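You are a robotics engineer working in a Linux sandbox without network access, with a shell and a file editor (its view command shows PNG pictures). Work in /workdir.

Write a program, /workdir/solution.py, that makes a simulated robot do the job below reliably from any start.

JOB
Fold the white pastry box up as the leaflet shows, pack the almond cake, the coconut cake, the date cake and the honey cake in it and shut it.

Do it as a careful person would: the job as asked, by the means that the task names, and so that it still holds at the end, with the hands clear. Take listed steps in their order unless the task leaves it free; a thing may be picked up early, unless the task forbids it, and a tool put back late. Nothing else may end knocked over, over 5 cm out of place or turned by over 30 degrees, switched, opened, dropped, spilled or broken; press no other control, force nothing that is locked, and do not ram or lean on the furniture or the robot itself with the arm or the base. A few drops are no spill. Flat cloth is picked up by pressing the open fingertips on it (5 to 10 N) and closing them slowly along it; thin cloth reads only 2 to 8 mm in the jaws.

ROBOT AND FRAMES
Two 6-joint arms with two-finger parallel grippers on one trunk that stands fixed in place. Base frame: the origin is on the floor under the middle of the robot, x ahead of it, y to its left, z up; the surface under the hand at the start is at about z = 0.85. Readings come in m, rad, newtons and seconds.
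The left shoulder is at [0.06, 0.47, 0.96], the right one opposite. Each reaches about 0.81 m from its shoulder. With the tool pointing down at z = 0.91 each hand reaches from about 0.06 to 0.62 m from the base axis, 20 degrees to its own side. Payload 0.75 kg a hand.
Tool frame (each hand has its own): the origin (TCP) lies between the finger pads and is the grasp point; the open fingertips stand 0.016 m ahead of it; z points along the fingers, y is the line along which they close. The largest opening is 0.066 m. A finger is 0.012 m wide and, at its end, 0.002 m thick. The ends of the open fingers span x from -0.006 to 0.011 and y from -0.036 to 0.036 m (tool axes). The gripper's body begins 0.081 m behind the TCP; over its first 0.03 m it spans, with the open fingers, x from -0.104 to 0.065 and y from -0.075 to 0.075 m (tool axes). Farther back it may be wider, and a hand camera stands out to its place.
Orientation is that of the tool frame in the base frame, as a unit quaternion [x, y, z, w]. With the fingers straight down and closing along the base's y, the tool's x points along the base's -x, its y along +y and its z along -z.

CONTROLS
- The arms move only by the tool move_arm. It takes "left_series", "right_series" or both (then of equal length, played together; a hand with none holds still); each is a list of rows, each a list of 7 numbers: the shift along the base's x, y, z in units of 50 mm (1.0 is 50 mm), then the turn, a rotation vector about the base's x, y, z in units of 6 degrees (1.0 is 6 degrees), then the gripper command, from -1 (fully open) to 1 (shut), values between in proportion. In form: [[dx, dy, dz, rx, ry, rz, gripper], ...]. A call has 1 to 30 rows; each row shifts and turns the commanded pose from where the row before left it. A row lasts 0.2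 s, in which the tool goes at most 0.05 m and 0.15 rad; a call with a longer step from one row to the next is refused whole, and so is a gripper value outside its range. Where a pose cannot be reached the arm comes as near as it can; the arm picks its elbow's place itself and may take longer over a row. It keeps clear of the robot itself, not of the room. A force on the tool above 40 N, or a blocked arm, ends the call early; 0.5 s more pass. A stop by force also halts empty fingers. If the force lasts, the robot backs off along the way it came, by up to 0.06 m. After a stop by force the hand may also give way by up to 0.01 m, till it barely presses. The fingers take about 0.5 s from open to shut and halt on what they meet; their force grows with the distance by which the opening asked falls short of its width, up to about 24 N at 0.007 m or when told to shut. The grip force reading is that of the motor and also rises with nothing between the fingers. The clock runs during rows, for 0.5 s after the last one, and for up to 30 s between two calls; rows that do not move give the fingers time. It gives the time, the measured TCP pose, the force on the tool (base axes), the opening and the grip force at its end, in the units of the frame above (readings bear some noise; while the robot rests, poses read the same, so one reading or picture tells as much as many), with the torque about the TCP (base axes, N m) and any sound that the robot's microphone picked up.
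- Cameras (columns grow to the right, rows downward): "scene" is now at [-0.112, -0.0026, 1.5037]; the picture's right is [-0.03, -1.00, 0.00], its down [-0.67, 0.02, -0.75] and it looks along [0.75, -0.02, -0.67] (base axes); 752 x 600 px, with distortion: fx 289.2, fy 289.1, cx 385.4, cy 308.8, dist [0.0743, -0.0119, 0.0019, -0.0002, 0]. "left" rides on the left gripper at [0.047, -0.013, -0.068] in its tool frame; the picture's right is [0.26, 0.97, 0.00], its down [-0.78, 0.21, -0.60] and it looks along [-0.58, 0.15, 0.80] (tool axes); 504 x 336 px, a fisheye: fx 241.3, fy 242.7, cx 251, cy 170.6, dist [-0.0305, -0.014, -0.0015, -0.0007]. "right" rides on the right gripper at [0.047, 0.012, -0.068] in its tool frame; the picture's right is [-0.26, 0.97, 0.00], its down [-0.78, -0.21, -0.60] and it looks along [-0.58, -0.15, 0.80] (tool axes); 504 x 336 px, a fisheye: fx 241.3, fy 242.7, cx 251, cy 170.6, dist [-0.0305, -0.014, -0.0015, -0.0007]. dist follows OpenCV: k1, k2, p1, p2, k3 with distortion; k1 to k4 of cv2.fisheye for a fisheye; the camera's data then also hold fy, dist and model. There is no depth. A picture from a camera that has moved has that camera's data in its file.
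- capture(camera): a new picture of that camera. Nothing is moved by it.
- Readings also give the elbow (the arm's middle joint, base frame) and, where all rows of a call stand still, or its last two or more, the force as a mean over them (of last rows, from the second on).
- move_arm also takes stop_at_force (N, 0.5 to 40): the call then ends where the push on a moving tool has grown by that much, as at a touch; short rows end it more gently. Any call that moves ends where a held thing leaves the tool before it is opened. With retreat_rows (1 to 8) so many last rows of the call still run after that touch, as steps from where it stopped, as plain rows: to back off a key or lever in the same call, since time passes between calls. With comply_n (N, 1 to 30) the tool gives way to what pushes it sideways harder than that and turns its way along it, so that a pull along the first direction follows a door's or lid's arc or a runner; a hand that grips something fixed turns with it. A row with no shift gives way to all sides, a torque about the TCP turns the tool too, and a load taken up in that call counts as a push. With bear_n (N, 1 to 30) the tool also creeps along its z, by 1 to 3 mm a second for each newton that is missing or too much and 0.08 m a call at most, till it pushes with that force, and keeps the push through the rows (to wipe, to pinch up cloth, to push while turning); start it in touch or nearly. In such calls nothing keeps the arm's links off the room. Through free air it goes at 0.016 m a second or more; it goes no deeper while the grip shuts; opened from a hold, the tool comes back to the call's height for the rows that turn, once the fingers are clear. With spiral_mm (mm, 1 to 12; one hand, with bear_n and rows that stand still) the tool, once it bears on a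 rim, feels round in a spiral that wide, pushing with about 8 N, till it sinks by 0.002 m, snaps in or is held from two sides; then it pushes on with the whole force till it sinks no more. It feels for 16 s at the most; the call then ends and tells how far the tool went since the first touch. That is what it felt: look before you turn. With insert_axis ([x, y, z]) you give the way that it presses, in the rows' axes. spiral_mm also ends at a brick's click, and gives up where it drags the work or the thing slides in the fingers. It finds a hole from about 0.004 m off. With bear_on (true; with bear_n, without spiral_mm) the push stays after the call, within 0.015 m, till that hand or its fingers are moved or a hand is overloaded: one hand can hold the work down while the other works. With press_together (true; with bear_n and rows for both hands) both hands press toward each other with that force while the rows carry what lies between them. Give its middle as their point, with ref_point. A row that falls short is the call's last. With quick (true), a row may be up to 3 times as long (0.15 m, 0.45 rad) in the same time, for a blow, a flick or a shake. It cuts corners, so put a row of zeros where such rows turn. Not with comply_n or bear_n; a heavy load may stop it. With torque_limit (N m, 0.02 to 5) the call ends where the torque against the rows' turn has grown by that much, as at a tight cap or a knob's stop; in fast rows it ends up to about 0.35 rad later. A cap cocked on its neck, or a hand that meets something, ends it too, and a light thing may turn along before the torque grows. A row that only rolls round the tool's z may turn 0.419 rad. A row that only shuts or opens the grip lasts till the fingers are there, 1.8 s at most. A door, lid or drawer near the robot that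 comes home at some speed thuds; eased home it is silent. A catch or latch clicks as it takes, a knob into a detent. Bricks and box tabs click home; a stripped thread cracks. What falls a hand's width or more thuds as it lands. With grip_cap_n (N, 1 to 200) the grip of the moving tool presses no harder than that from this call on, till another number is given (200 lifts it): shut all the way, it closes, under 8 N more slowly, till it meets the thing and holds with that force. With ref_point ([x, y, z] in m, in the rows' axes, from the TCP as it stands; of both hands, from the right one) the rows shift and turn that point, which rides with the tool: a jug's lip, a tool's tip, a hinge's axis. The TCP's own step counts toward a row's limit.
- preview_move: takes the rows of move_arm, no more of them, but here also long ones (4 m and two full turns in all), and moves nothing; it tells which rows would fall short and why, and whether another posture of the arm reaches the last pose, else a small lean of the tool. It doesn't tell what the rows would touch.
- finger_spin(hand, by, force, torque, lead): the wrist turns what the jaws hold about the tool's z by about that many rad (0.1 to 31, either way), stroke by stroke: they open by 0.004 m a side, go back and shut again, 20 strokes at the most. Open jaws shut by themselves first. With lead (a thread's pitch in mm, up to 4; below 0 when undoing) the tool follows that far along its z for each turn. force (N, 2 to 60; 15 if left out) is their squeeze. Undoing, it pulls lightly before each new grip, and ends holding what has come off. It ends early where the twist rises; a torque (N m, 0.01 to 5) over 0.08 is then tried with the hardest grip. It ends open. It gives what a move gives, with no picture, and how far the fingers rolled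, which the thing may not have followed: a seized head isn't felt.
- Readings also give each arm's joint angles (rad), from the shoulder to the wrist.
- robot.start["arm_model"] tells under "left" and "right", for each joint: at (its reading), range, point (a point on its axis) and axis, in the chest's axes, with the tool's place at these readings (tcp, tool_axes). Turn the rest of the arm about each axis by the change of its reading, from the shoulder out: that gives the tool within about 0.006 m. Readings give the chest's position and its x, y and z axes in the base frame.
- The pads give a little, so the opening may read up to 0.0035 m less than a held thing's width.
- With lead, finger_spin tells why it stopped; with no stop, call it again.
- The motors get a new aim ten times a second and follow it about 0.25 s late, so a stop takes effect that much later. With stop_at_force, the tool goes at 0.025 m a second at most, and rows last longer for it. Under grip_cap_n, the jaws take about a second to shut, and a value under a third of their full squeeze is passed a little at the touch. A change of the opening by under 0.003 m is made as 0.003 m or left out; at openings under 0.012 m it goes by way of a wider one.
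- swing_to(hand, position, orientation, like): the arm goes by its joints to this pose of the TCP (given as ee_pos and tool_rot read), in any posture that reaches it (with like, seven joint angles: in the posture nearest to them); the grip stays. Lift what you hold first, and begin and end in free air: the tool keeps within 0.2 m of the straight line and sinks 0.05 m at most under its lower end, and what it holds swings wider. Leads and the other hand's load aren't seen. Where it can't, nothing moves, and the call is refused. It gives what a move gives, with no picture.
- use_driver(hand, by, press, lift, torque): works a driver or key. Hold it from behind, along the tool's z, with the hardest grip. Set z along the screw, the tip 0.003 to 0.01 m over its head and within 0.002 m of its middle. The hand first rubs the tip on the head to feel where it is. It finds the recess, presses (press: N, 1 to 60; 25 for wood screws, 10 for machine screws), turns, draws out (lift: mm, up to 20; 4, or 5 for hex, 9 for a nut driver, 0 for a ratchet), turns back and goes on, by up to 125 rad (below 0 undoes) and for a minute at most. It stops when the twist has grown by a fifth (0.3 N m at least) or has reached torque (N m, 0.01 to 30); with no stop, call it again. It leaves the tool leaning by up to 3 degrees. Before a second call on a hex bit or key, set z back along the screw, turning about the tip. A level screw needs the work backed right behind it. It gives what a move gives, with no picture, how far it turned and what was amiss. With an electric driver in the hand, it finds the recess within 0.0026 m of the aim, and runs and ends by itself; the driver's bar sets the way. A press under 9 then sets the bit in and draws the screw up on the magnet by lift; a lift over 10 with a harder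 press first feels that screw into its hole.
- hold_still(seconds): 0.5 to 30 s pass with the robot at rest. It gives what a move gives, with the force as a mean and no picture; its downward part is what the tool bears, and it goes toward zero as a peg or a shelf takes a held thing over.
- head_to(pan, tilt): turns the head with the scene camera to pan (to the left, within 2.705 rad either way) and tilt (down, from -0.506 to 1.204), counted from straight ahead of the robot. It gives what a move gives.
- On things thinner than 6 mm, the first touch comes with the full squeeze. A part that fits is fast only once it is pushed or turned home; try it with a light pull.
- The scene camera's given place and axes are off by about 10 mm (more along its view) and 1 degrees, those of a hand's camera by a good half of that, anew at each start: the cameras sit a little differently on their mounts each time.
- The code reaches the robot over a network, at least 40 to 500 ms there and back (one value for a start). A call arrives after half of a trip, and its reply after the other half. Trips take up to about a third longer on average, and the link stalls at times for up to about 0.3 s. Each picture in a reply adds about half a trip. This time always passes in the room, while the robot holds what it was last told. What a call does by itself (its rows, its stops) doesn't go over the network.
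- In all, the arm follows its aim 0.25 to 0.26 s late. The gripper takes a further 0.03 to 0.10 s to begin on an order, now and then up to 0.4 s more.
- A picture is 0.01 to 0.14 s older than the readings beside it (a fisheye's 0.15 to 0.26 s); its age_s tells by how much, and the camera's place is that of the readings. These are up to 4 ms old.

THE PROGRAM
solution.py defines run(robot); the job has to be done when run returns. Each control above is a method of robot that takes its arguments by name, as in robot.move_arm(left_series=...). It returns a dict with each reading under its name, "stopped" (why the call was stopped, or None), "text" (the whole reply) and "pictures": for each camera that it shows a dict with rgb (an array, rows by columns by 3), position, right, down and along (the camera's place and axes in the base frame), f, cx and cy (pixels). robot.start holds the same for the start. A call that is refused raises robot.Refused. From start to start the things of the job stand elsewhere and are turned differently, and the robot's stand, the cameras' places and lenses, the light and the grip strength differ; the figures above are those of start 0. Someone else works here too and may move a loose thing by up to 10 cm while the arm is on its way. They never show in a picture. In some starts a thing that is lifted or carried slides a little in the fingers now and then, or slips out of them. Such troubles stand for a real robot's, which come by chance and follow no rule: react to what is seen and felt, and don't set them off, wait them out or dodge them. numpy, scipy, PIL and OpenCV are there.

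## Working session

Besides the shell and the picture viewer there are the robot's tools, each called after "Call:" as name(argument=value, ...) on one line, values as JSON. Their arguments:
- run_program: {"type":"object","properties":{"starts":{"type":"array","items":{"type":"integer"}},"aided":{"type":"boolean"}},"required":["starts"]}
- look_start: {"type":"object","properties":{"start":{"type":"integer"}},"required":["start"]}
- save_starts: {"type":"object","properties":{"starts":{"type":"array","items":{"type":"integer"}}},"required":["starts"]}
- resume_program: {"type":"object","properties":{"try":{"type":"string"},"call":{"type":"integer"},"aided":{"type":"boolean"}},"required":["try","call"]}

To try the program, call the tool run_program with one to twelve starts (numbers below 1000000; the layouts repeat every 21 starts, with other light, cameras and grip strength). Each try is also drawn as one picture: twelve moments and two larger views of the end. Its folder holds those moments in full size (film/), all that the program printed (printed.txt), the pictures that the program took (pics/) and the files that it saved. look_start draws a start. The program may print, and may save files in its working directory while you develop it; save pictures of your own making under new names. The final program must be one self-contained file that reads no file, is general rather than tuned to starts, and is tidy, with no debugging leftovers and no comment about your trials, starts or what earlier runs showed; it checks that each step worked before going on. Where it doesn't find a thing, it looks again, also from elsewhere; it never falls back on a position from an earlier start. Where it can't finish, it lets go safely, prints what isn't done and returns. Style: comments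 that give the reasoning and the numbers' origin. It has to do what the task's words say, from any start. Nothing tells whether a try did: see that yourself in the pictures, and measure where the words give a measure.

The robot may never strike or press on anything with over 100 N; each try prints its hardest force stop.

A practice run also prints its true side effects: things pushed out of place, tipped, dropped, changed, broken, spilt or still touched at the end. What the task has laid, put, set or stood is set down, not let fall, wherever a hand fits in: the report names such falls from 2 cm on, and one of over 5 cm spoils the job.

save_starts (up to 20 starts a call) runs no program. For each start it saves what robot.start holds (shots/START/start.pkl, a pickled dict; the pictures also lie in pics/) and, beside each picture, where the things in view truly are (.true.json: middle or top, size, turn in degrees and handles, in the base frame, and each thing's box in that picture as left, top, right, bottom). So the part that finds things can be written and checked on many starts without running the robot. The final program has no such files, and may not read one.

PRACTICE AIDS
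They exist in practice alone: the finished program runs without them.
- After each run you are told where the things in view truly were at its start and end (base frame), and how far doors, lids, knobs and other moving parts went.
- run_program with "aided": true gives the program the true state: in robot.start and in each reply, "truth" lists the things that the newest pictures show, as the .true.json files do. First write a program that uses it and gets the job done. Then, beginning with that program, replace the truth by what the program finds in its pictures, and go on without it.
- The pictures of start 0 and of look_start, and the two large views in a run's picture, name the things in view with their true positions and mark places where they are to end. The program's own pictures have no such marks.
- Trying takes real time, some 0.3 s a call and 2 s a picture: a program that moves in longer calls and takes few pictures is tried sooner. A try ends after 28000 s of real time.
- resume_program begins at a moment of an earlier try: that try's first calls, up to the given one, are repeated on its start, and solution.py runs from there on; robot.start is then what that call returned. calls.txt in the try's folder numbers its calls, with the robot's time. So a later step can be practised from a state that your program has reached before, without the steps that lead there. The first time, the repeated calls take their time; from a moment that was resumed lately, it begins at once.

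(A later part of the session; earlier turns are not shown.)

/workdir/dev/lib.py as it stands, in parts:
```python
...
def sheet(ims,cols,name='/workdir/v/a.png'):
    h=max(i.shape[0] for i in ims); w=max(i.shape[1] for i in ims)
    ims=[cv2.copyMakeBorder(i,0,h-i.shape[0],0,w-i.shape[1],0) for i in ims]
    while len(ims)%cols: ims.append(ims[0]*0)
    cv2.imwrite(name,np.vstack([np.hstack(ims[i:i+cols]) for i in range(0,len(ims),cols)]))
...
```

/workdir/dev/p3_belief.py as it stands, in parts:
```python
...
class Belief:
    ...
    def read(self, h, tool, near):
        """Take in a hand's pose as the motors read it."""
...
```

```bash
cd /workdir; cat dev/p3_belief.py dev/p4_motion.py dev/dbg.py dev/mk.sh
```

```text
# ---------------------------------------------------------------- what is known, and how well

TIP = np.array([0.004, 0.0, 0.016])    # the middle between the fingertips, in tool axes


def finger_marks(opening):
    """Points and directions on the three edges that outline each finger for its hand camera."""
    half = opening / 2
    edges = [((0.0086, half + 0.0019, 0.016), (0.206, 0.422, -1), np.linspace(0.003, 0.028, 12)),
             ((-0.001, half - 0.0004, 0.016), (-0.355, 0.095, -1), np.linspace(0.003, 0.045, 14)),
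             ((0.0086, half - 0.0004, 0.016), (-1, 0, 0), np.linspace(0.0024, 0.0072, 5))]
    marks = [((np.array(p) + t * np.array(d)) * (1, s, 1), unit(d) * (1, s, 1), (0.006, s * (half + 0.003), -0.004))
             for s in (1, -1) for p, d, ts in edges for t in ts]
    return map(np.array, zip(*marks))


def fit_mount(photo, mount, opening, rng):
    """Shift the camera on its hand till the black fingers lie where the picture shows them."""
    points, directions, cores = finger_marks(opening)
    pic, shift, sd = photo.pic, np.zeros(3), 0.006
    for reach, spread in ((45, 1), (20, 0.35), (6, 0.1), (3, 0), (3, 0)):
        camera = pose(p=shift) @ mount
        px = project(pic, camera, points)
        along = unit(project(pic, camera, points + 1e-3 * directions) - px)
        normal = np.c_[-along[:, 1], along[:, 0]]
        normal *= np.sign(((px - project(pic, camera, cores)) * normal).sum(1))[:, None]
        A = np.stack([((project(pic, camera, points - 1e-4 * e) - px) * normal).sum(1) for e in (X, Y, Z)], 1) * sd / 1e-4
        s = np.arange(-reach - 3, reach + 3.01, 0.5)
        profile = photo.sample(photo.grey, px[:, None] + s[:, None] * normal[:, None])
        rise = gaussian_filter1d(profile, 1.8, order=1, mode="nearest") * 5 * (np.roll(profile, 5, 1) < 110)
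        offset, strength = peaks(rise, s)
        merit = strength**2 / (strength**2 + 400)
        if spread:
            shift = shift + sd * search(A, offset, merit, shift / sd, spread, 15 * spread, reach, rng)
        else:
            w = merit[:, 0] / (1 + offset[:, 0] ** 2)
            shift = shift + sd * np.linalg.solve(A.T @ (w[:, None] * A) + np.eye(3), A.T @ (w * offset[:, 0]))
    return pose(p=shift) @ mount, w.mean()


class Belief:
    """A Kalman filter over the robot's errors and the box's state, fed with pictures of the box.

    Each arm has fixed errors of its joints' zeros, a smaller part that changes with the
    posture, and a lean of its camera. The head camera has a fixed error of its own."""

    ZERO = {"left": slice(0, 6), "right": slice(6, 12)}
    WANDER = {"left": slice(12, 18), "right": slice(18, 24)}
    LEAN = {"left": slice(24, 30), "right": slice(30, 36), "scene": slice(36, 42)}
    BOX, ANGLES = slice(42, 45), slice(45, 45 + len(FLAPS))
    WANDER_SD = np.array([0.2, 0.2, 0.25, 0.3, 0.35, 0.3]) * DEG

    def __init__(self, start):
        chest = np.array(start["chest position"])
        self.chain = {h: Chain(start["arm_model"][h], chest) for h in HANDS}
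        self.given_mount = {h: inverse(read_pose(start, h)) @ given_pose(start["pictures"][h]) for h in HANDS}
        self.mount = {}
        self.q = {h: self.chain[h].at for h in HANDS}
        self.rng = np.random.default_rng(0)
        self.x = np.zeros(45 + len(FLAPS))
        zero, lean = np.array([1.5, 1.2, 1.5, 2.5, 2.5, 2.5]) * DEG, [0.0008] * 3 + [0.006] * 3
        sd = np.r_[zero, zero, self.WANDER_SD, self.WANDER_SD, lean, lean, 0.007, 0.007, 0.012, [DEG] * 3,
                   0.02, 0.02, 0.08, np.full(len(FLAPS), 0.2 * DEG)]
        self.P = np.diag(sd**2)

    def read(self, h, tool, near):
        """Take in a hand's pose as the motors read it."""
        q = self.chain[h].solve(tool, near)[0]
        # What changes with the posture is forgotten over about 0.6 rad of travel.
        keep = np.ones(len(self.x))
        keep[self.WANDER[h]] = np.exp(-np.linalg.norm((q - self.q[h]) * (1, 1, 1, 0.6, 0.6, 0.3)) / 0.6)
        self.x *= keep
        self.P *= np.outer(keep, keep)
        self.P[self.WANDER[h], self.WANDER[h]] += np.diag((1 - keep[self.WANDER[h]] ** 2) * self.WANDER_SD**2)
        self.q[h] = q

    def error(self, h, x=None):
        x = self.x if x is None else x
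        return x[self.ZERO[h]] + x[self.WANDER[h]]

    def tool(self, h, x=None):
        return self.chain[h].forward(self.q[h] + self.error(h, x))[0]

    def box(self, x=None):
        bx, by, yaw = (self.x if x is None else x)[self.BOX]
        return pose(turn(yaw * Z), (bx, by, TABLE))

    def angles(self):
        return self.x[self.ANGLES].copy()

    def angle(self, flap):
        return self.x[self.ANGLES][FLAPS.index(flap)]

    def camera(self, name, pic, x=None):
        x = self.x if x is None else x
        if name == "scene":
            return given_pose(pic) @ nudge(x[self.LEAN[name]])
        # The fingers fix the camera but for a turn about their tips.
        return self.tool(name, x) @ pose(p=TIP) @ nudge(x[self.LEAN[name]]) @ pose(p=-TIP) @ self.mount[name]

    def assume(self, where, value, sd):
        """Replace some of the state by a new value that owes nothing to the rest."""
        self.x[where] = value
        self.P[where, :] = self.P[:, where] = 0
        index = np.arange(len(self.x))[where]
        self.P[index, index] = np.square(sd)

    def assume_angle(self, flap, degrees, sd):
        self.assume(self.ANGLES.start + FLAPS.index(flap), degrees * DEG, sd * DEG)

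    def doubt_box(self, shift, yaw):
        self.P[self.BOX, self.BOX] += np.diag([shift, shift, yaw * DEG]) ** 2

    def see(self, name, photo, least=0.4):
        """Take in one picture. Gives the share of the marks in sight that met an edge."""
        def relative(x):
            return inverse(self.box(x)) @ self.camera(name, photo.pic, x)

        def change(x):
            D = seen_from @ inverse(relative(x))
            return np.r_[D[:3, 3], rotvec(D[:3, :3]), x[self.ANGLES] - self.x[self.ANGLES]]

        seen_from = relative(self.x)
        H = np.zeros((6 + len(FLAPS), len(self.x)))
        H[6:, self.ANGLES] = np.eye(len(FLAPS))
        parts = [self.LEAN[name], self.BOX] + ([] if name == "scene" else [self.ZERO[name], self.WANDER[name]])
        for i in np.r_[tuple(parts)]:
            H[:, i] = change(self.x + 1e-5 * np.eye(len(self.x))[i]) / 1e-5
        S = H @ self.P @ H.T + np.diag(np.r_[[0.0004] * 3, [0.003] * 3, np.zeros(len(FLAPS))] ** 2)
        found = photo.fit(seen_from, self.angles(), S, self.rng)
        if found is None:
            return 0.0
        y, information, index, match = found
        if match.mean() >= least:
            K = self.P @ H.T @ np.linalg.inv(S)
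            target = y
            for _ in range(3):
                x = self.x + K @ target
                target = y + H @ (x - self.x) - change(x)
            self.x = x
            self.P = self.P - K @ (S - np.linalg.inv(np.linalg.inv(S) + information)) @ K.T
            self.P = (self.P + self.P.T) / 2
        return match.mean()


def read_pose(reply, h):
    return pose(Rotation.from_quat(reply[h + "_tool_rot"]).as_matrix(), reply[h + "_ee_pos"])


# ---------------------------------------------------------------- moving the hands

OPEN = 0.066


class Trouble(Exception):
    """A step cannot be done or did not work."""


def hand_at(tip, z, y):
    """The tool pose with the fingertips' middle at `tip`, fingers along z, closing along about y."""
    z = unit(z)
    x = unit(np.cross(y, z))
    R = np.array([x, np.cross(z, x), z]).T
    return pose(R, np.asarray(tip, float) - R @ TIP)


class Hands:
    """Moves the hands to true poses (as the belief has them) and takes the pictures."""

    def __init__(self, robot):
        self.robot = robot
        self.belief = Belief(robot.start)
        self.note(robot.start)
        self.sent = {h: read_pose(robot.start, h) for h in HANDS}    # the commanded poses
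        self.trim = {h: np.zeros(6) for h in HANDS}                  # joints' lead over friction
        self.aim = {h: None for h in HANDS}
        self.gap = {h: OPEN for h in HANDS}

    def note(self, reply):
        self.reply = reply
        for h in HANDS:
            self.belief.read(h, read_pose(reply, h), np.array(reply[h + "_joint angles"])[[0, 1, 3, 4, 5, 6]])
        return reply

    def tool(self, h):
        return self.belief.tool(h)

    def tip(self, h):
        return apply(self.tool(h), TIP)

    def force(self, h):
        return np.array(self.reply.get(h + "_mean force", self.reply[h + "_ft_force"]))

    def opening(self, h):
        return self.reply[h + "_opening"]

    def photo(self, name):
        pic = self.robot.capture(camera=name)["pictures"][name]
        if name in HANDS:    # the hand may have crept since its last reading
            self.belief.read(name, given_pose(pic) @ inverse(self.belief.given_mount[name]), self.belief.q[name])
        return Photo(pic)

    def joints(self, h, poses):
        """True joint angles along the poses, followed on from the present posture."""
        chain, q, out = self.belief.chain[h], self.belief.q[h] + self.belief.error(h), []
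        for T in poses:
            q, left = chain.solve(T, q)
            if left > 0.002:
                raise Trouble(f"the {h} hand does not reach {np.round(T[:3, 3], 3)}")
            out.append(q)
        return out

    def line(self, h, goals, step=0.04, swing=0.13):
        """Poses on straight lines through the goals, one for each row."""
        poses, last = [], self.tool(h) if self.aim[h] is None else self.aim[h]
        for goal in goals:
            n = max(np.linalg.norm(goal[:3, 3] - last[:3, 3]) / step,
                    np.linalg.norm(rotvec(goal[:3, :3] @ last[:3, :3].T)) / swing)
            n = max(1, int(np.ceil(n - 1e-6)))
            poses += [blend(last, goal, (k + 1) / n) for k in range(n)]
            last = goal
        return poses

    def rows(self, h, poses, gaps):
        rows, last = [], self.sent[h]
        for q, gap in zip(self.joints(h, poses), gaps):
            goal = self.belief.chain[h].forward(q - self.belief.error(h) + self.trim[h])[0]
            shift, swing = goal[:3, 3] - last[:3, 3], rotvec(goal[:3, :3] @ last[:3, :3].T)
            n = int(max(np.linalg.norm(shift) / 0.049, np.linalg.norm(swing) / 0.147)) + 1
            rows += [np.r_[shift / 0.05 / n, swing / (6 * DEG) / n, 1 - 2 * gap / OPEN].tolist()] * n
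            last = goal
        return rows, last

    def play(self, paths, gaps=None, **options):
        """Send paths ({hand: poses}) in as few calls as may be. Gives the reason of a stop, or None."""
        series, ends = {}, {}
        for h, poses in paths.items():
            wanted = np.broadcast_to((gaps or {}).get(h, self.gap[h]), len(poses))
            series[h], ends[h] = self.rows(h, poses, wanted)
            self.gap[h] = float(wanted[-1])
        n = max(map(len, series.values()))
        for h in series:
            series[h] += [[0.0] * 6 + series[h][-1][6:]] * (n - len(series[h]))
        for i in range(0, n, 30):
            reply = self.note(self.robot.move_arm(**{h + "_series": series[h][i:i + 30] for h in series}, **options))
            if reply["stopped"]:
                break
        for h in series:
            self.sent[h], self.aim[h] = ends[h], paths[h][-1]
            if reply["stopped"]:
                self.resume(h)
        return reply["stopped"]

    def resume(self, h):
        """After a stop the robot commands the pose that it measures."""
        self.sent[h], self.aim[h], self.trim[h] = read_pose(self.reply, h), None, np.zeros(6)

    def go(self, h, *goals, gap=None, step=0.04, swing=0.13, rest=0, **options):
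        poses = self.line(h, goals, step, swing)
        return self.play({h: poses + poses[-1:] * rest}, None if gap is None else {h: gap}, **options)

    def miss(self, h):
        return self.joints(h, [self.aim[h]])[0] - self.belief.error(h) - self.belief.q[h]


import pickle, os
LOG = []
def things(reply):
    return {t["name"].replace("white pastry box ", ""): t for t in reply.get("truth", [])}
def brief(reply):
    t = things(reply)
    b = t.get("white pastry box")
    s = f"box {b['centre']} {b['yaw']} tilt {b['tilt']} " if b else ""
    return s + " ".join(f"{''.join(w[0] for w in n.split()) if ' ' in n else n}={v['now']:.0f}" for n, v in sorted(t.items()) if "now" in v and abs(v["now"]) > 0.4)
class Spy:
    def __init__(self, robot):
        self.robot, self.start, self.n, self.Refused = robot, robot.start, 0, robot.Refused
    def __getattr__(self, name):
        def call(**kw):
            r = getattr(self.robot, name)(**kw)
            self.n += 1
            LOG.append((self.n, name, kw, {k: v for k, v in r.items()}))
            return r
        return call
def say(H, what, h=None):
    s = f"[{H.robot.n} t={H.reply['time']:.0f}] {what}"
    if h:
        B = inverse(H.belief.box())
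        s += f" tip {np.round(apply(B, H.tip(h)) * 1000, 1)}"
        if H.aim[h] is not None: s += f" aim {np.round(apply(B @ H.aim[h], TIP) * 1000, 1)}"
        s += f" F {np.round(B[:3, :3] @ H.force(h), 1)} op {H.opening(h) * 1000:.1f} gf {H.reply[h + '_finger_force']}"
    extra = [l for l in H.reply["text"].split("\n") if not l.startswith(("left_", "right_", "time", "chest", "head", "left j", "right j", "taken"))]
    print(s, brief(LOG[-1][3] if LOG else H.reply), extra if extra else "", flush=True)
def flatten(o):
    if type(o).__module__ not in ("builtins", "numpy") and type(o).__name__ in globals() and hasattr(o, "__dict__"):
        return ("OBJ", type(o).__name__, {k: flatten(v) for k, v in o.__dict__.items() if k != "robot"})
    if type(o) is dict: return {k: flatten(v) for k, v in o.items()}
    if type(o) is list: return [flatten(v) for v in o]
    return o
def inflate(o):
    if type(o) is tuple and len(o) == 3 and isinstance(o[0], str) and o[0] == "OBJ":
        c = globals()[o[1]]; x = c.__new__(c); x.__dict__.update({k: inflate(v) for k, v in o[2].items()}); return x
    if type(o) is dict: return {k: inflate(v) for k, v in o.items()}
    if type(o) is list: return [inflate(v) for v in o]
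    return o
def save(H, name, extra=None):
    pickle.dump((H.robot.n, flatten(H), flatten(extra)), open(f"{name}.pkl", "wb"))
    print("checkpoint", name, "call", H.robot.n)
def restore(robot, path):
    n, H, extra = pickle.load(open(path, "rb"))
    H = inflate(H); H.robot = robot; robot.n = n
    return H, inflate(extra)
def dump():
    pickle.dump(LOG, open("log.pkl", "wb"))
#!/bin/bash
cd /workdir; cat dev/p[0-4]_*.py dev/dbg.py "$@" > solution.py; python3 -m py_compile solution.py; date
```

```bash
cd /workdir; cat dev/x1.py dev/fake.py dev/lib.py; cat runs/007_start0/printed.txt | head -120
```

```text
def tilted(u, v):
    """Fingers down, leaning by these degrees toward +u and +v."""
    return unit([np.tan(u * DEG), np.tan(v * DEG), -1])

def see(H, name, tag=""):
    ph = H.photo(name); b = H.belief
    if name != "scene" and name not in b.mount:
        b.mount[name], w = fit_mount(ph, b.given_mount[name], H.opening(name), b.rng)
        print("mount", w)
    m = b.see(name, ph)
    say(H, f"see {name} {tag} match {m:.2f} est {np.round(b.x[b.BOX] * (1000, 1000, 1 / DEG), 1)} " + (f"err {np.round(b.error(name) / DEG, 1)}" if name != "scene" else ""))

def settle(H, h, n=2):
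    for k in range(n):
        miss = H.miss(h)
        print("   miss", np.round(miss / DEG, 2), "trim", np.round(H.trim[h] / DEG, 2), np.round((H.aim[h] - H.tool(h))[:3, 3] * 1000, 1))
        if np.linalg.norm((H.aim[h] - H.tool(h))[:3, 3]) < 0.0012: break
        H.trim[h] = H.trim[h] + miss
        H.go(h, H.aim[h])

def run(robot):
    robot = Spy(robot)
    try: work(robot)
    finally: dump()

def work(robot):
    H = Hands(robot); b = H.belief
    t = things(robot.start)["white pastry box"]
    b.assume(b.BOX, [t["centre"][0], t["centre"][1], t["yaw"] * DEG], [0.001, 0.001, 0.005])
    def at(u, v, w, z, y): return b.box() @ hand_at((u, v, w), z, y)
    print(b.see("scene", Photo(robot.start["pictures"]["scene"])))
    H.go("left", at(0, -0.04, 0.14, tilted(0, 0), -X)); see(H, "left")
    H.go("left", at(-0.05, 0.0, 0.10, tilted(30, 0), -Y * 1 - X * 0.2)); see(H, "left")
    H.play({"left": H.line("left", [at(-0.15, -0.03, 0.12, tilted(0, 0), -X)]), "right": H.line("right", [at(0.2, -0.05, 0.12, tilted(-20, 0), Y - X)])}); see(H, "right")
    H.go("right", at(0.1, -0.02, 0.09, tilted(-48, 15), Y)); see(H, "right")
    H.go("right", at(0.05, -0.02, 0.05, tilted(-48, 15), Y)); see(H, "right")
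    H.go("right", at(0.16, -0.03, 0.14, tilted(-55, 15), Y)); see(H, "right")
    H.go("left", at(-0.11, 0, 0.025, tilted(0, 0), -X)); settle(H, "left"); see(H, "left"); see(H, "right")
    save(H, "c1")
    h = "left"
    # one-handed pinch
    z = tilted(2.6, 0)
    for w in (0.008, 0.004, 0.002, 0.0, -0.002, -0.004):
        H.go(h, at(-0.110, 0, w, z, -X), rest=2); say(H, "down", h)
        if H.force(h)[2] > 7: break
    H.go(h, H.aim[h], gap=0.045, rest=6, grip_cap_n=4); say(H, "pinch", h)
    T = inverse(b.box()) @ H.aim[h]; pivot = apply(T, TIP + (0, -H.opening(h) / 2, 0))
    for a in (10, 20, 30, 40):
        H.go(h, b.box() @ about(pivot, Y, a * DEG) @ T, swing=0.06); say(H, f"lean {a}", h)
        if a in (20, 40): H.photo("right"); say(H, "")
    H.go(h, pose(p=0.07 * Z) @ H.aim[h], gap=OPEN, step=0.02); H.photo("scene"); say(H, "free", h)
    # two-handed scoop of the right side
    H.go("left", at(0.02, 0, 0.06, tilted(25, 0), -X), gap=0); see(H, "left"); 
    b.doubt_box(0.01, 5); b.assume_angle("left side", things(LOG[-1][3]).get("left side", {"now": 0})["now"], 3); see(H, "left"); see(H, "right")
    H.go("left", at(0.02, 0, 0.008, tilted(25, 0), -X)); say(H, "over", "left")
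    H.go("left", H.aim["left"], rest=5, bear_n=8, bear_on=True); say(H, "hold", "left"); print(H.reply["text"])
    h = "right"; z = tilted(-45, 12); gap = 0.025
    def scoop(r, a, dw=0):
        T = hand_at((0, 0, 0), z, -X); low = T[:3, 1] * gap / 2
        return at(*(np.array([HALF_U + r * np.cos(a * DEG), 0, 0.0014 + r * np.sin(a * DEG) + dw]) + low), z, -X)
    H.go(h, scoop(0.058, 0, 0.02), gap=gap); settle(H, h); see(H, h)
    for dw in (0.005, 0.002, 0, -0.002, -0.004):
        H.go(h, scoop(0.056, 0, dw), rest=2); say(H, "down", h)
        if H.force(h)[2] > 5: break
    for r in (0.048, 0.044, 0.040):
        H.go(h, scoop(r, 0, dw), rest=2); say(H, "in", h)
    see(H, h)
    for a in (10, 20, 35):
        H.go(h, scoop(0.039, a), rest=2, step=0.005); say(H, f"arc {a}", h)
    H.photo(h); say(H, "")
    for top in (60, 90, 110, 130):
        H.go(h, *[scoop(0.033, a) for a in range(45, top + 1, 5)], rest=2); say(H, f"arc {top}", h)
        if top == 110: H.photo(h); say(H, "")
        H.go(h, scoop(0.036, 40), scoop(0.04, 15)); say(H, f"released", h)
    H.note(H.robot.hold_still(seconds=5)); H.photo(h); H.photo("scene"); say(H, "later")
"""Dry run: an ideal robot without physics, to catch crashes and reach errors."""
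import sys,runpy,pickle,json,copy,numpy as np
from scipy.spatial.transform import Rotation as Rot
class Fake:
    class Refused(Exception): pass
    def __init__(s,n):
        s.start=pickle.load(open(f'/workdir/shots/{n}/start.pkl','rb')); s.start['truth']=json.load(open(f'/workdir/shots/{n}/pics/000_scene.true.json'))['things']
        s.r=dict(s.start); s.g=runpy.run_path('/workdir/solution.py'); s.ch={h:s.g['Chain'](s.start['arm_model'][h],np.array(s.start['chest position'])) for h in('left','right')}
    def move_arm(s,**kw):
        s.r=dict(s.r)
        for h in('left','right'):
            rows=kw.get(h+'_series')
            if not rows: continue
            assert len(rows)<=30
            p=np.array(s.r[h+'_ee_pos']); R=Rot.from_quat(s.r[h+'_tool_rot']); q=np.array(s.r[h+'_joint angles'])[[0,1,3,4,5,6]]
            for r in rows:
                assert np.linalg.norm(r[:3])<=1 and np.linalg.norm(r[3:6])*np.radians(6)<=.15 and -1<=r[6]<=1,r
                p=p+np.array(r[:3])*.05; R=Rot.from_rotvec(np.radians(6)*np.array(r[3:6]))*R; q,e=s.ch[h].solve(s.g['pose'](R.as_matrix(),p),q)
            s.r[h+'_ee_pos']=list(p); s.r[h+'_tool_rot']=list(R.as_quat()); s.r[h+'_joint angles']=list(np.insert(q,2,0)); s.r[h+'_opening']=(1-rows[-1][6])*.033; n=len(rows)
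        s.r['time']+=n*.2+.8; s.r['text']=''
        return s.r
    def capture(s,camera):
        r=dict(s.r); p=dict(s.start['pictures'][camera]); 
        if camera!='scene':
            g=s.g; C=g['read_pose'](r,camera)@g['inverse'](g['read_pose'](s.start,camera))@g['given_pose'](p); p['position']=C[:3,3]; p['right'],p['down'],p['along']=C[:3,:3].T; p['rgb']=p['rgb']*0+128
        return {'pictures':{camera:p},'text':'','stopped':None,'truth':r['truth']}
    def hold_still(s,seconds): return s.r
    def head_to(s,**k): return s.r
if __name__=='__main__':
    import os,importlib; os.chdir('/tmp'); sys.path.insert(0,'/workdir'); 
    f=Fake(int(sys.argv[1]) if len(sys.argv)>1 else 0); runpy.run_path('/workdir/solution.py')['run'](f)
import glob,json,pickle
for f in sorted(glob.glob('/workdir/dev/p[0-9]*_*.py')):
    exec(compile(open(f).read(),f,'exec'))
np.set_printoptions(precision=2,suppress=True,linewidth=200)
def load(path):
    p=json.load(open(path.replace('.png','.json')))
    p['rgb']=cv2.imread(path)[:,:,::-1].copy()
    return p
def draw(pic,camera,angles,scale=2,match=None):
    ph=Photo(pic); idx,px,n,J=ph.marks(camera,angles)
    im=cv2.resize(pic['rgb'][:,:,::-1],None,fx=scale,fy=scale,interpolation=cv2.INTER_CUBIC)
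    for i,p in zip(idx,px): cv2.circle(im,tuple(int(round(v)) for v in (p+0.5)*scale-0.5),1,(0,0,255) if MARK_KIND[i]==CUT else (255,0,0),-1)
    return im
def sheet(ims,cols,name='/workdir/v/a.png'):
    h=max(i.shape[0] for i in ims); w=max(i.shape[1] for i in ims)
    ims=[cv2.copyMakeBorder(i,0,h-i.shape[0],0,w-i.shape[1],0) for i in ims]
    while len(ims)%cols: ims.append(ims[0]*0)
    cv2.imwrite(name,np.vstack([np.hstack(ims[i:i+cols]) for i in range(0,len(ims),cols)]))
def true_box(things):
    t={th['name']:th for th in things}; b=t['white pastry box']
    return pose(turn(Z*b['yaw']*DEG),[b['centre'][0],b['centre'][1],TABLE])
0.7629809537984709
mount 0.9522904526344419
[2 t=2] see left  match 0.86 est [410.  189.2 -94. ] err [ 2.   0.  -0.2 -3.3 -1.1 -1.9] box [0.41, 0.189, 0.851] -94.0 tilt 0  
[4 t=6] see left  match 0.79 est [410.1 189.3 -94.1] err [ 2.  -0.3 -0.  -3.7 -1.5 -2.1] box [0.41, 0.189, 0.851] -94.0 tilt 0  
mount 0.7038057319567175
[6 t=9] see right  match 0.79 est [410.1 189.3 -94.1] err [-0.4 -0.  -0.1 -0.   0.8  1.9] box [0.41, 0.189, 0.851] -94.0 tilt 0  
[8 t=12] see right  match 0.81 est [410.  189.4 -94.2] err [-0.  -0.3 -0.1 -0.3  1.4  2.4] box [0.41, 0.189, 0.851] -94.0 tilt 0  
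[10 t=14] see right  match 0.78 est [410.1 189.5 -94.3] err [ 0.  -0.3  0.1 -0.2  1.3  2.6] box [0.41, 0.189, 0.851] -94.0 tilt 0  
[12 t=16] see right  match 0.83 est [410.1 189.5 -94.3] err [-0.1 -0.2 -0.1 -0.4  0.9  2.5] box [0.41, 0.189, 0.851] -94.0 tilt 0  
   miss [ 0.46  1.3  -0.58 -0.91 -0.44  0.8 ] trim [0. 0. 0. 0. 0. 0.] [ 3.  -1.8 -6.4]
   miss [ 0.19 -0.   -0.66 -0.33  0.24  0.22] trim [ 0.46  1.3  -0.58 -0.91 -0.44  0.8 ] [ 2.7 -1.6  3.1]
[16 t=19] see left  match 0.85 est [410.1 189.7 -94.4] err [ 1.8 -0.7  0.5 -3.4 -1.  -2.4] box [0.41, 0.189, 0.851] -94.0 tilt 0  
[17 t=19] see right  match 0.82 est [410.1 189.7 -94.4] err [-0.1 -0.1 -0.  -0.4  0.9  2.6] box [0.41, 0.189, 0.851] -94.0 tilt 0  
checkpoint c1 call 17
[18 t=21] down tip [-105.7    3.2   10.2] aim [-110.    0.    8.] F [0.7 0.6 2.3] op 66.0 gf 0.0 box [0.41, 0.189, 0.851] -94.0 tilt 0  
[19 t=23] down tip [-106.5    3.4    6.8] aim [-110.    0.    4.] F [0.7 0.8 1.8] op 66.0 gf 0.1 box [0.41, 0.189, 0.851] -94.0 tilt 0  
[20 t=24] down tip [-106.9    3.9    4.9] aim [-110.    0.    2.] F [0.7 1.9 6.2] op 66.0 gf 0.1 box [0.41, 0.189, 0.851] -94.0 tilt 0  
[21 t=25] down tip [-106.8    4.     4.9] aim [-110.    0.    0.] F [0.8 1.  9.8] op 66.0 gf 0.1 box [0.41, 0.189, 0.851] -94.0 tilt 0  
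[22 t=32] pinch tip [-109.5    4.1    4.5] aim [-110.    0.    0.] F [-1.1 -0.7  9. ] op 49.8 gf 3.8 box [0.41, 0.193, 0.851] -95.0 tilt 0  
[23 t=34] lean 10 tip [-107.6    5.     9. ] aim [-109.8   -0.     4.3] F [-1.6 -2.4  6.7] op 44.6 gf 0.1 box [0.41, 0.194, 0.851] -95.0 tilt 0  
[24 t=36] lean 20 tip [-106.9    5.5   13.5] aim [-108.9    0.     8.6] F [-2.4 -4.   5.2] op 44.6 gf 0.0 box [0.41, 0.194, 0.851] -95.0 tilt 0  
[25 t=36]  box [0.41, 0.194, 0.851] -95.0 tilt 0  
[26 t=37] lean 30 tip [-104.9    6.1   17.9] aim [-107.2    0.    12.6] F [-1.8 -3.2  7.6] op 44.6 gf 0.0 box [0.41, 0.194, 0.851] -95.0 tilt 0  
[27 t=39] lean 40 tip [-102.     6.4   21.6] aim [-104.9   -0.    16.3] F [-2.5 -2.4  6.9] op 44.2 gf 0.0 box [0.41, 0.194, 0.851] -95.0 tilt 0  
[28 t=39]  box [0.41, 0.194, 0.851] -95.0 tilt 0  
[30 t=41] free tip [-104.7    1.6   73.8] aim [-104.9   -0.    86.3] F [-1.9 -0.4 -4. ] op 66.0 gf 0.0 box [0.409, 0.192, 0.851] -95.0 tilt 0  
[32 t=44] see left  match 0.84 est [410.2 189.8 -94.4] err [ 1.8 -0.2  0.3 -3.3 -2.  -2.2] box [0.409, 0.192, 0.851] -95.0 tilt 0  
[33 t=44] see left  match 0.85 est [410.2 190.7 -94.4] err [ 1.8 -0.2  0.3 -3.3 -2.1 -2.2] box [0.409, 0.192, 0.851] -95.0 tilt 0  
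[34 t=44] see right  match 0.81 est [410.1 191.3 -94.6] err [-0.1 -0.2  0.1 -0.4  1.   2.7] box [0.409, 0.192, 0.851] -95.0 tilt 0  
[35 t=46] over tip [26.  -1.3  8.6] aim [20.  0.  8.] F [0.5 1.2 2.2] op 0.7 gf 0.2 box [0.409, 0.192, 0.851] -95.0 tilt 0  
[36 t=48] hold tip [27.4  0.6  4.7] aim [20.  0.  8.] F [-3.2 -3.4  9.4] op 0.7 gf 0.1 box [0.41, 0.19, 0.851] -94.0 tilt 0  
time: 48.0
left_ee_pos: [0.4156, 0.1739, 0.8726]
left_tool_rot: [-0.011, 0.971, -0.237, -0.031]
left_ft_force: [-4.7, 5.0, 11.6]
left_mean force: [-3.12, 3.46, 9.43]
left_still pressing with: 8
left_moment: [0.14, 0.16, -0.08]
left_opening: 0.0007
left_finger_force: 0.1
left_joint angles: [0.508, 0.389, 0.0, 1.766, 0.59, 0.881, 0.173]
left_elbow: [0.208, 0.3882, 1.2151]
right_ee_pos: [0.3664, 0.0178, 0.9838]
right_tool_rot: [0.673, 0.587, 0.382, -0.239]
right_ft_force: [1.1, 1.3, -1.4]
right_mean force: [1.12, 1.79, -0.81]
right_moment: [0.04, 0.03, -0.02]
right_opening: 0.066
right_finger_force: 0.0
right_joint angles: [0.909, 0.318, 0.0, 1.679, 0.897, 0.379, 1.897]
right_elbow: [0.152, -0.351, 1.226]
left joints allow a turn about the tool's z of: [3.142, -2.793]
chest position: [-0.0002, 0.0, 0.9599]
chest axes: [[1.0, 0.0, 0.0002], [0.0, 1.0, 0.0], [-0.0002, 0.0, 1.0]]
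head pan, tilt: [-0.028, 0.728]
   miss [ 0.12  0.29 -1.5  -1.46  0.6   0.8 ] trim [0. 0. 0. 0. 0. 0.] [2.2 4.6 5.2]
   miss [ 0.12  0.12 -0.25  0.2   0.2   0.23] trim [ 0.12  0.29 -1.5  -1.46  0.6   0.8 ] [-1.1  1.7  0.3]
[40 t=54] see right  match 0.80 est [410.2 191.3 -94.6] err [ 0.1 -0.2  0.  -0.5  0.6  2.7] box [0.41, 0.19, 0.851] -94.0 tilt 0  
[41 t=55] down tip [132.   -1.3  16.8] aim [133.6  -1.8  14.9] F [ 3.4 -1.4  2.2] op 24.8 gf 0.0 box [0.41, 0.19, 0.851] -94.0 tilt 0  
[42 t=56] down tip [131.3  -0.9  14.2] aim [133.6  -1.8  11.9] F [ 1.8 -1.1  2.1] op 24.8 gf 0.1 box [0.41, 0.19, 0.851] -94.0 tilt 0  
[43 t=58] down tip [130.5  -1.1  14.1] aim [133.6  -1.8   9.9] F [ 0.9 -0.4  2.7] op 24.8 gf 0.0 box [0.411, 0.19, 0.851] -94.0 tilt 0  
[44 t=59] down tip [130.4  -0.9  12.6] aim [133.6  -1.8   7.9] F [ 0.6 -0.4  2.6] op 24.8 gf 0.0 box [0.411, 0.19, 0.851] -94.0 tilt 0  
[45 t=60] down tip [130.3  -0.8  11.1] aim [133.6  -1.8   5.9] F [ 1.2 -0.8  3.2] op 24.8 gf 0.0 box [0.411, 0.19, 0.851] -94.0 tilt 0  
[46 t=62] in tip [126.    1.9  11.2] aim [125.6  -1.8   5.9] F [ 9.4 -4.5  5.4] op 24.4 gf 0.0 box [0.411, 0.19, 0.851] -94.0 tilt 0  
[47 t=63] in tip [124.5   5.7  11.2] aim [121.6  -1.8   5.9] F [12.7 -4.4  6.3] op 25.1 gf 1.0 box [0.411, 0.19, 0.851] -94.0 tilt 0  
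[48 t=64] in tip [122.8   9.3  11.3] aim [117.6  -1.8   5.9] F [14.4 -4.9  6.4] op 25.1 gf 1.0 box [0.412, 0.192, 0.851] -94.0 tilt 0  
[49 t=64] see right  match 0.74 est [410.3 191.6 -94.5] err [ 0.1 -0.2  0.2 -0.4  0.5  2.7] box [0.412, 0.192, 0.851] -94.0 tilt 0  
[50 t=66] arc 10 tip [123.2   8.4  11.7] aim [116.   -1.8  16.7] F [10.6 -3.5  0.6] op 25.4 gf 1.6 box [0.412, 0.192, 0.851] -94.0 tilt 0  
[51 t=68] arc 20 tip [123.1   6.   11.8] aim [114.2  -1.8  23.3] F [ 8.  -2.3 -1.2] op 25.4 gf 1.7 box [0.412, 0.192, 0.851] -94.0 tilt 0  
[52 t=70] arc 35 tip [121.1   7.1  18.1] aim [109.5  -1.8  32.3] F [12.7 -4.2 -1.3] op 25.7 gf 3.1 box [0.413, 0.193, 0.851] -94.0 tilt 0 rs=7 
[53 t=70]  box [0.413, 0.193, 0.851] -94.0 tilt 0 rs=7 
[54 t=72] arc 60 tip [95.2 -1.2 38.4] aim [94.1 -1.8 38.5] F [ 7.3 -4.   0.5] op 24.8 gf 0.2 box [0.413, 0.193, 0.851] -94.0 tilt 0  
[55 t=73] released tip [108.6 -10.2  13.6] aim [116.2  -1.8  20.3] F [-8.2  3.7  0.3] op 24.4 gf 0.1 box [0.413, 0.193, 0.851] -94.0 tilt 0  
[56 t=76] arc 90 tip [79.5  0.1 41.8] aim [77.6 -1.8 42.9] F [ 7.8 -3.9 -0.1] op 24.8 gf 0.0 box [0.413, 0.193, 0.851] -94.0 tilt 0  
[57 t=77] released tip [108.4  -7.2  13.7] aim [116.2  -1.8  20.3] F [-7.2  3.1  0.8] op 24.1 gf 0.1 box [0.413, 0.193, 0.851] -94.0 tilt 0  
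[58 t=81] arc 110 tip [68.3 -0.2 38.2] aim [66.3 -1.8 41. ] F [ 8.7 -4.1  0.5] op 24.8 gf 0.0 box [0.413, 0.192, 0.851] -94.0 tilt 0  
[59 t=81]  box [0.413, 0.192, 0.851] -94.0 tilt 0  
[60 t=83] released tip [109.4 -10.3  13.9] aim [116.2  -1.8  20.3] F [-6.2  3.5 -0.2] op 24.1 gf 0.0 box [0.413, 0.192, 0.851] -94.0 tilt 0  
[61 t=88] arc 130 tip [57.6  0.5 33.8] aim [56.4 -1.8 35.2] F [ 8.7 -4.5  0.4] op 24.8 gf 0.1 box [0.413, 0.192, 0.851] -94.0 tilt 0  
[62 t=89] released tip [110.   -5.4  13.8] aim [116.2  -1.8  20.3] F [-6.9  4.6  0.4] op 24.1 gf 0.0 box [0.413, 0.192, 0.851] -94.0 tilt 0  
[65 t=95] later box [0.413, 0.192, 0.851] -94.0 tilt 0  
```

```bash
cd /workdir; python3 -c "
exec(open('dev/lib.py').read())
ims=[cv2.imread(f'runs/007_start0/pics/{n}.png') for n in ['030_right','034_right','048_right','059_right','064_right','072_right']]
sheet([cv2.resize(i,None,fx=1.3,fy=1.3) for i in ims],3)
"; cat runs/007_start0/calls.txt | head -50
```

```text
1 1.7 s move_arm
2 1.9 s capture
3 5.7 s move_arm
4 5.9 s capture
5 9.3 s move_arm
6 9.5 s capture
7 12.2 s move_arm
8 12.3 s capture
9 13.9 s move_arm
10 14.1 s capture
11 15.8 s move_arm
12 16.0 s capture
13 17.5 s move_arm
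14 18.4 s move_arm
15 19.3 s move_arm
16 19.6 s capture
17 19.9 s capture
18 21.4 s move_arm
19 22.7 s move_arm
20 24.1 s move_arm
21 25.4 s move_arm
22 32.3 s move_arm
23 34.2 s move_arm
24 35.6 s move_arm
25 35.8 s capture
26 37.3 s move_arm
27 38.8 s move_arm
28 39.0 s capture
29 40.7 s move_arm
30 40.9 s capture
31 43.7 s move_arm
32 43.9 s capture
33 44.3 s capture
34 44.7 s capture
35 46.1 s move_arm
36 48.0 s move_arm
37 51.5 s move_arm
38 52.6 s move_arm
39 53.5 s move_arm
40 53.7 s capture
41 55.2 s move_arm
42 56.5 s move_arm
43 57.8 s move_arm
44 59.1 s move_arm
45 60.5 s move_arm
46 61.9 s move_arm
47 63.2 s move_arm
48 64.5 s move_arm
49 64.7 s capture
50 66.5 s move_arm
```

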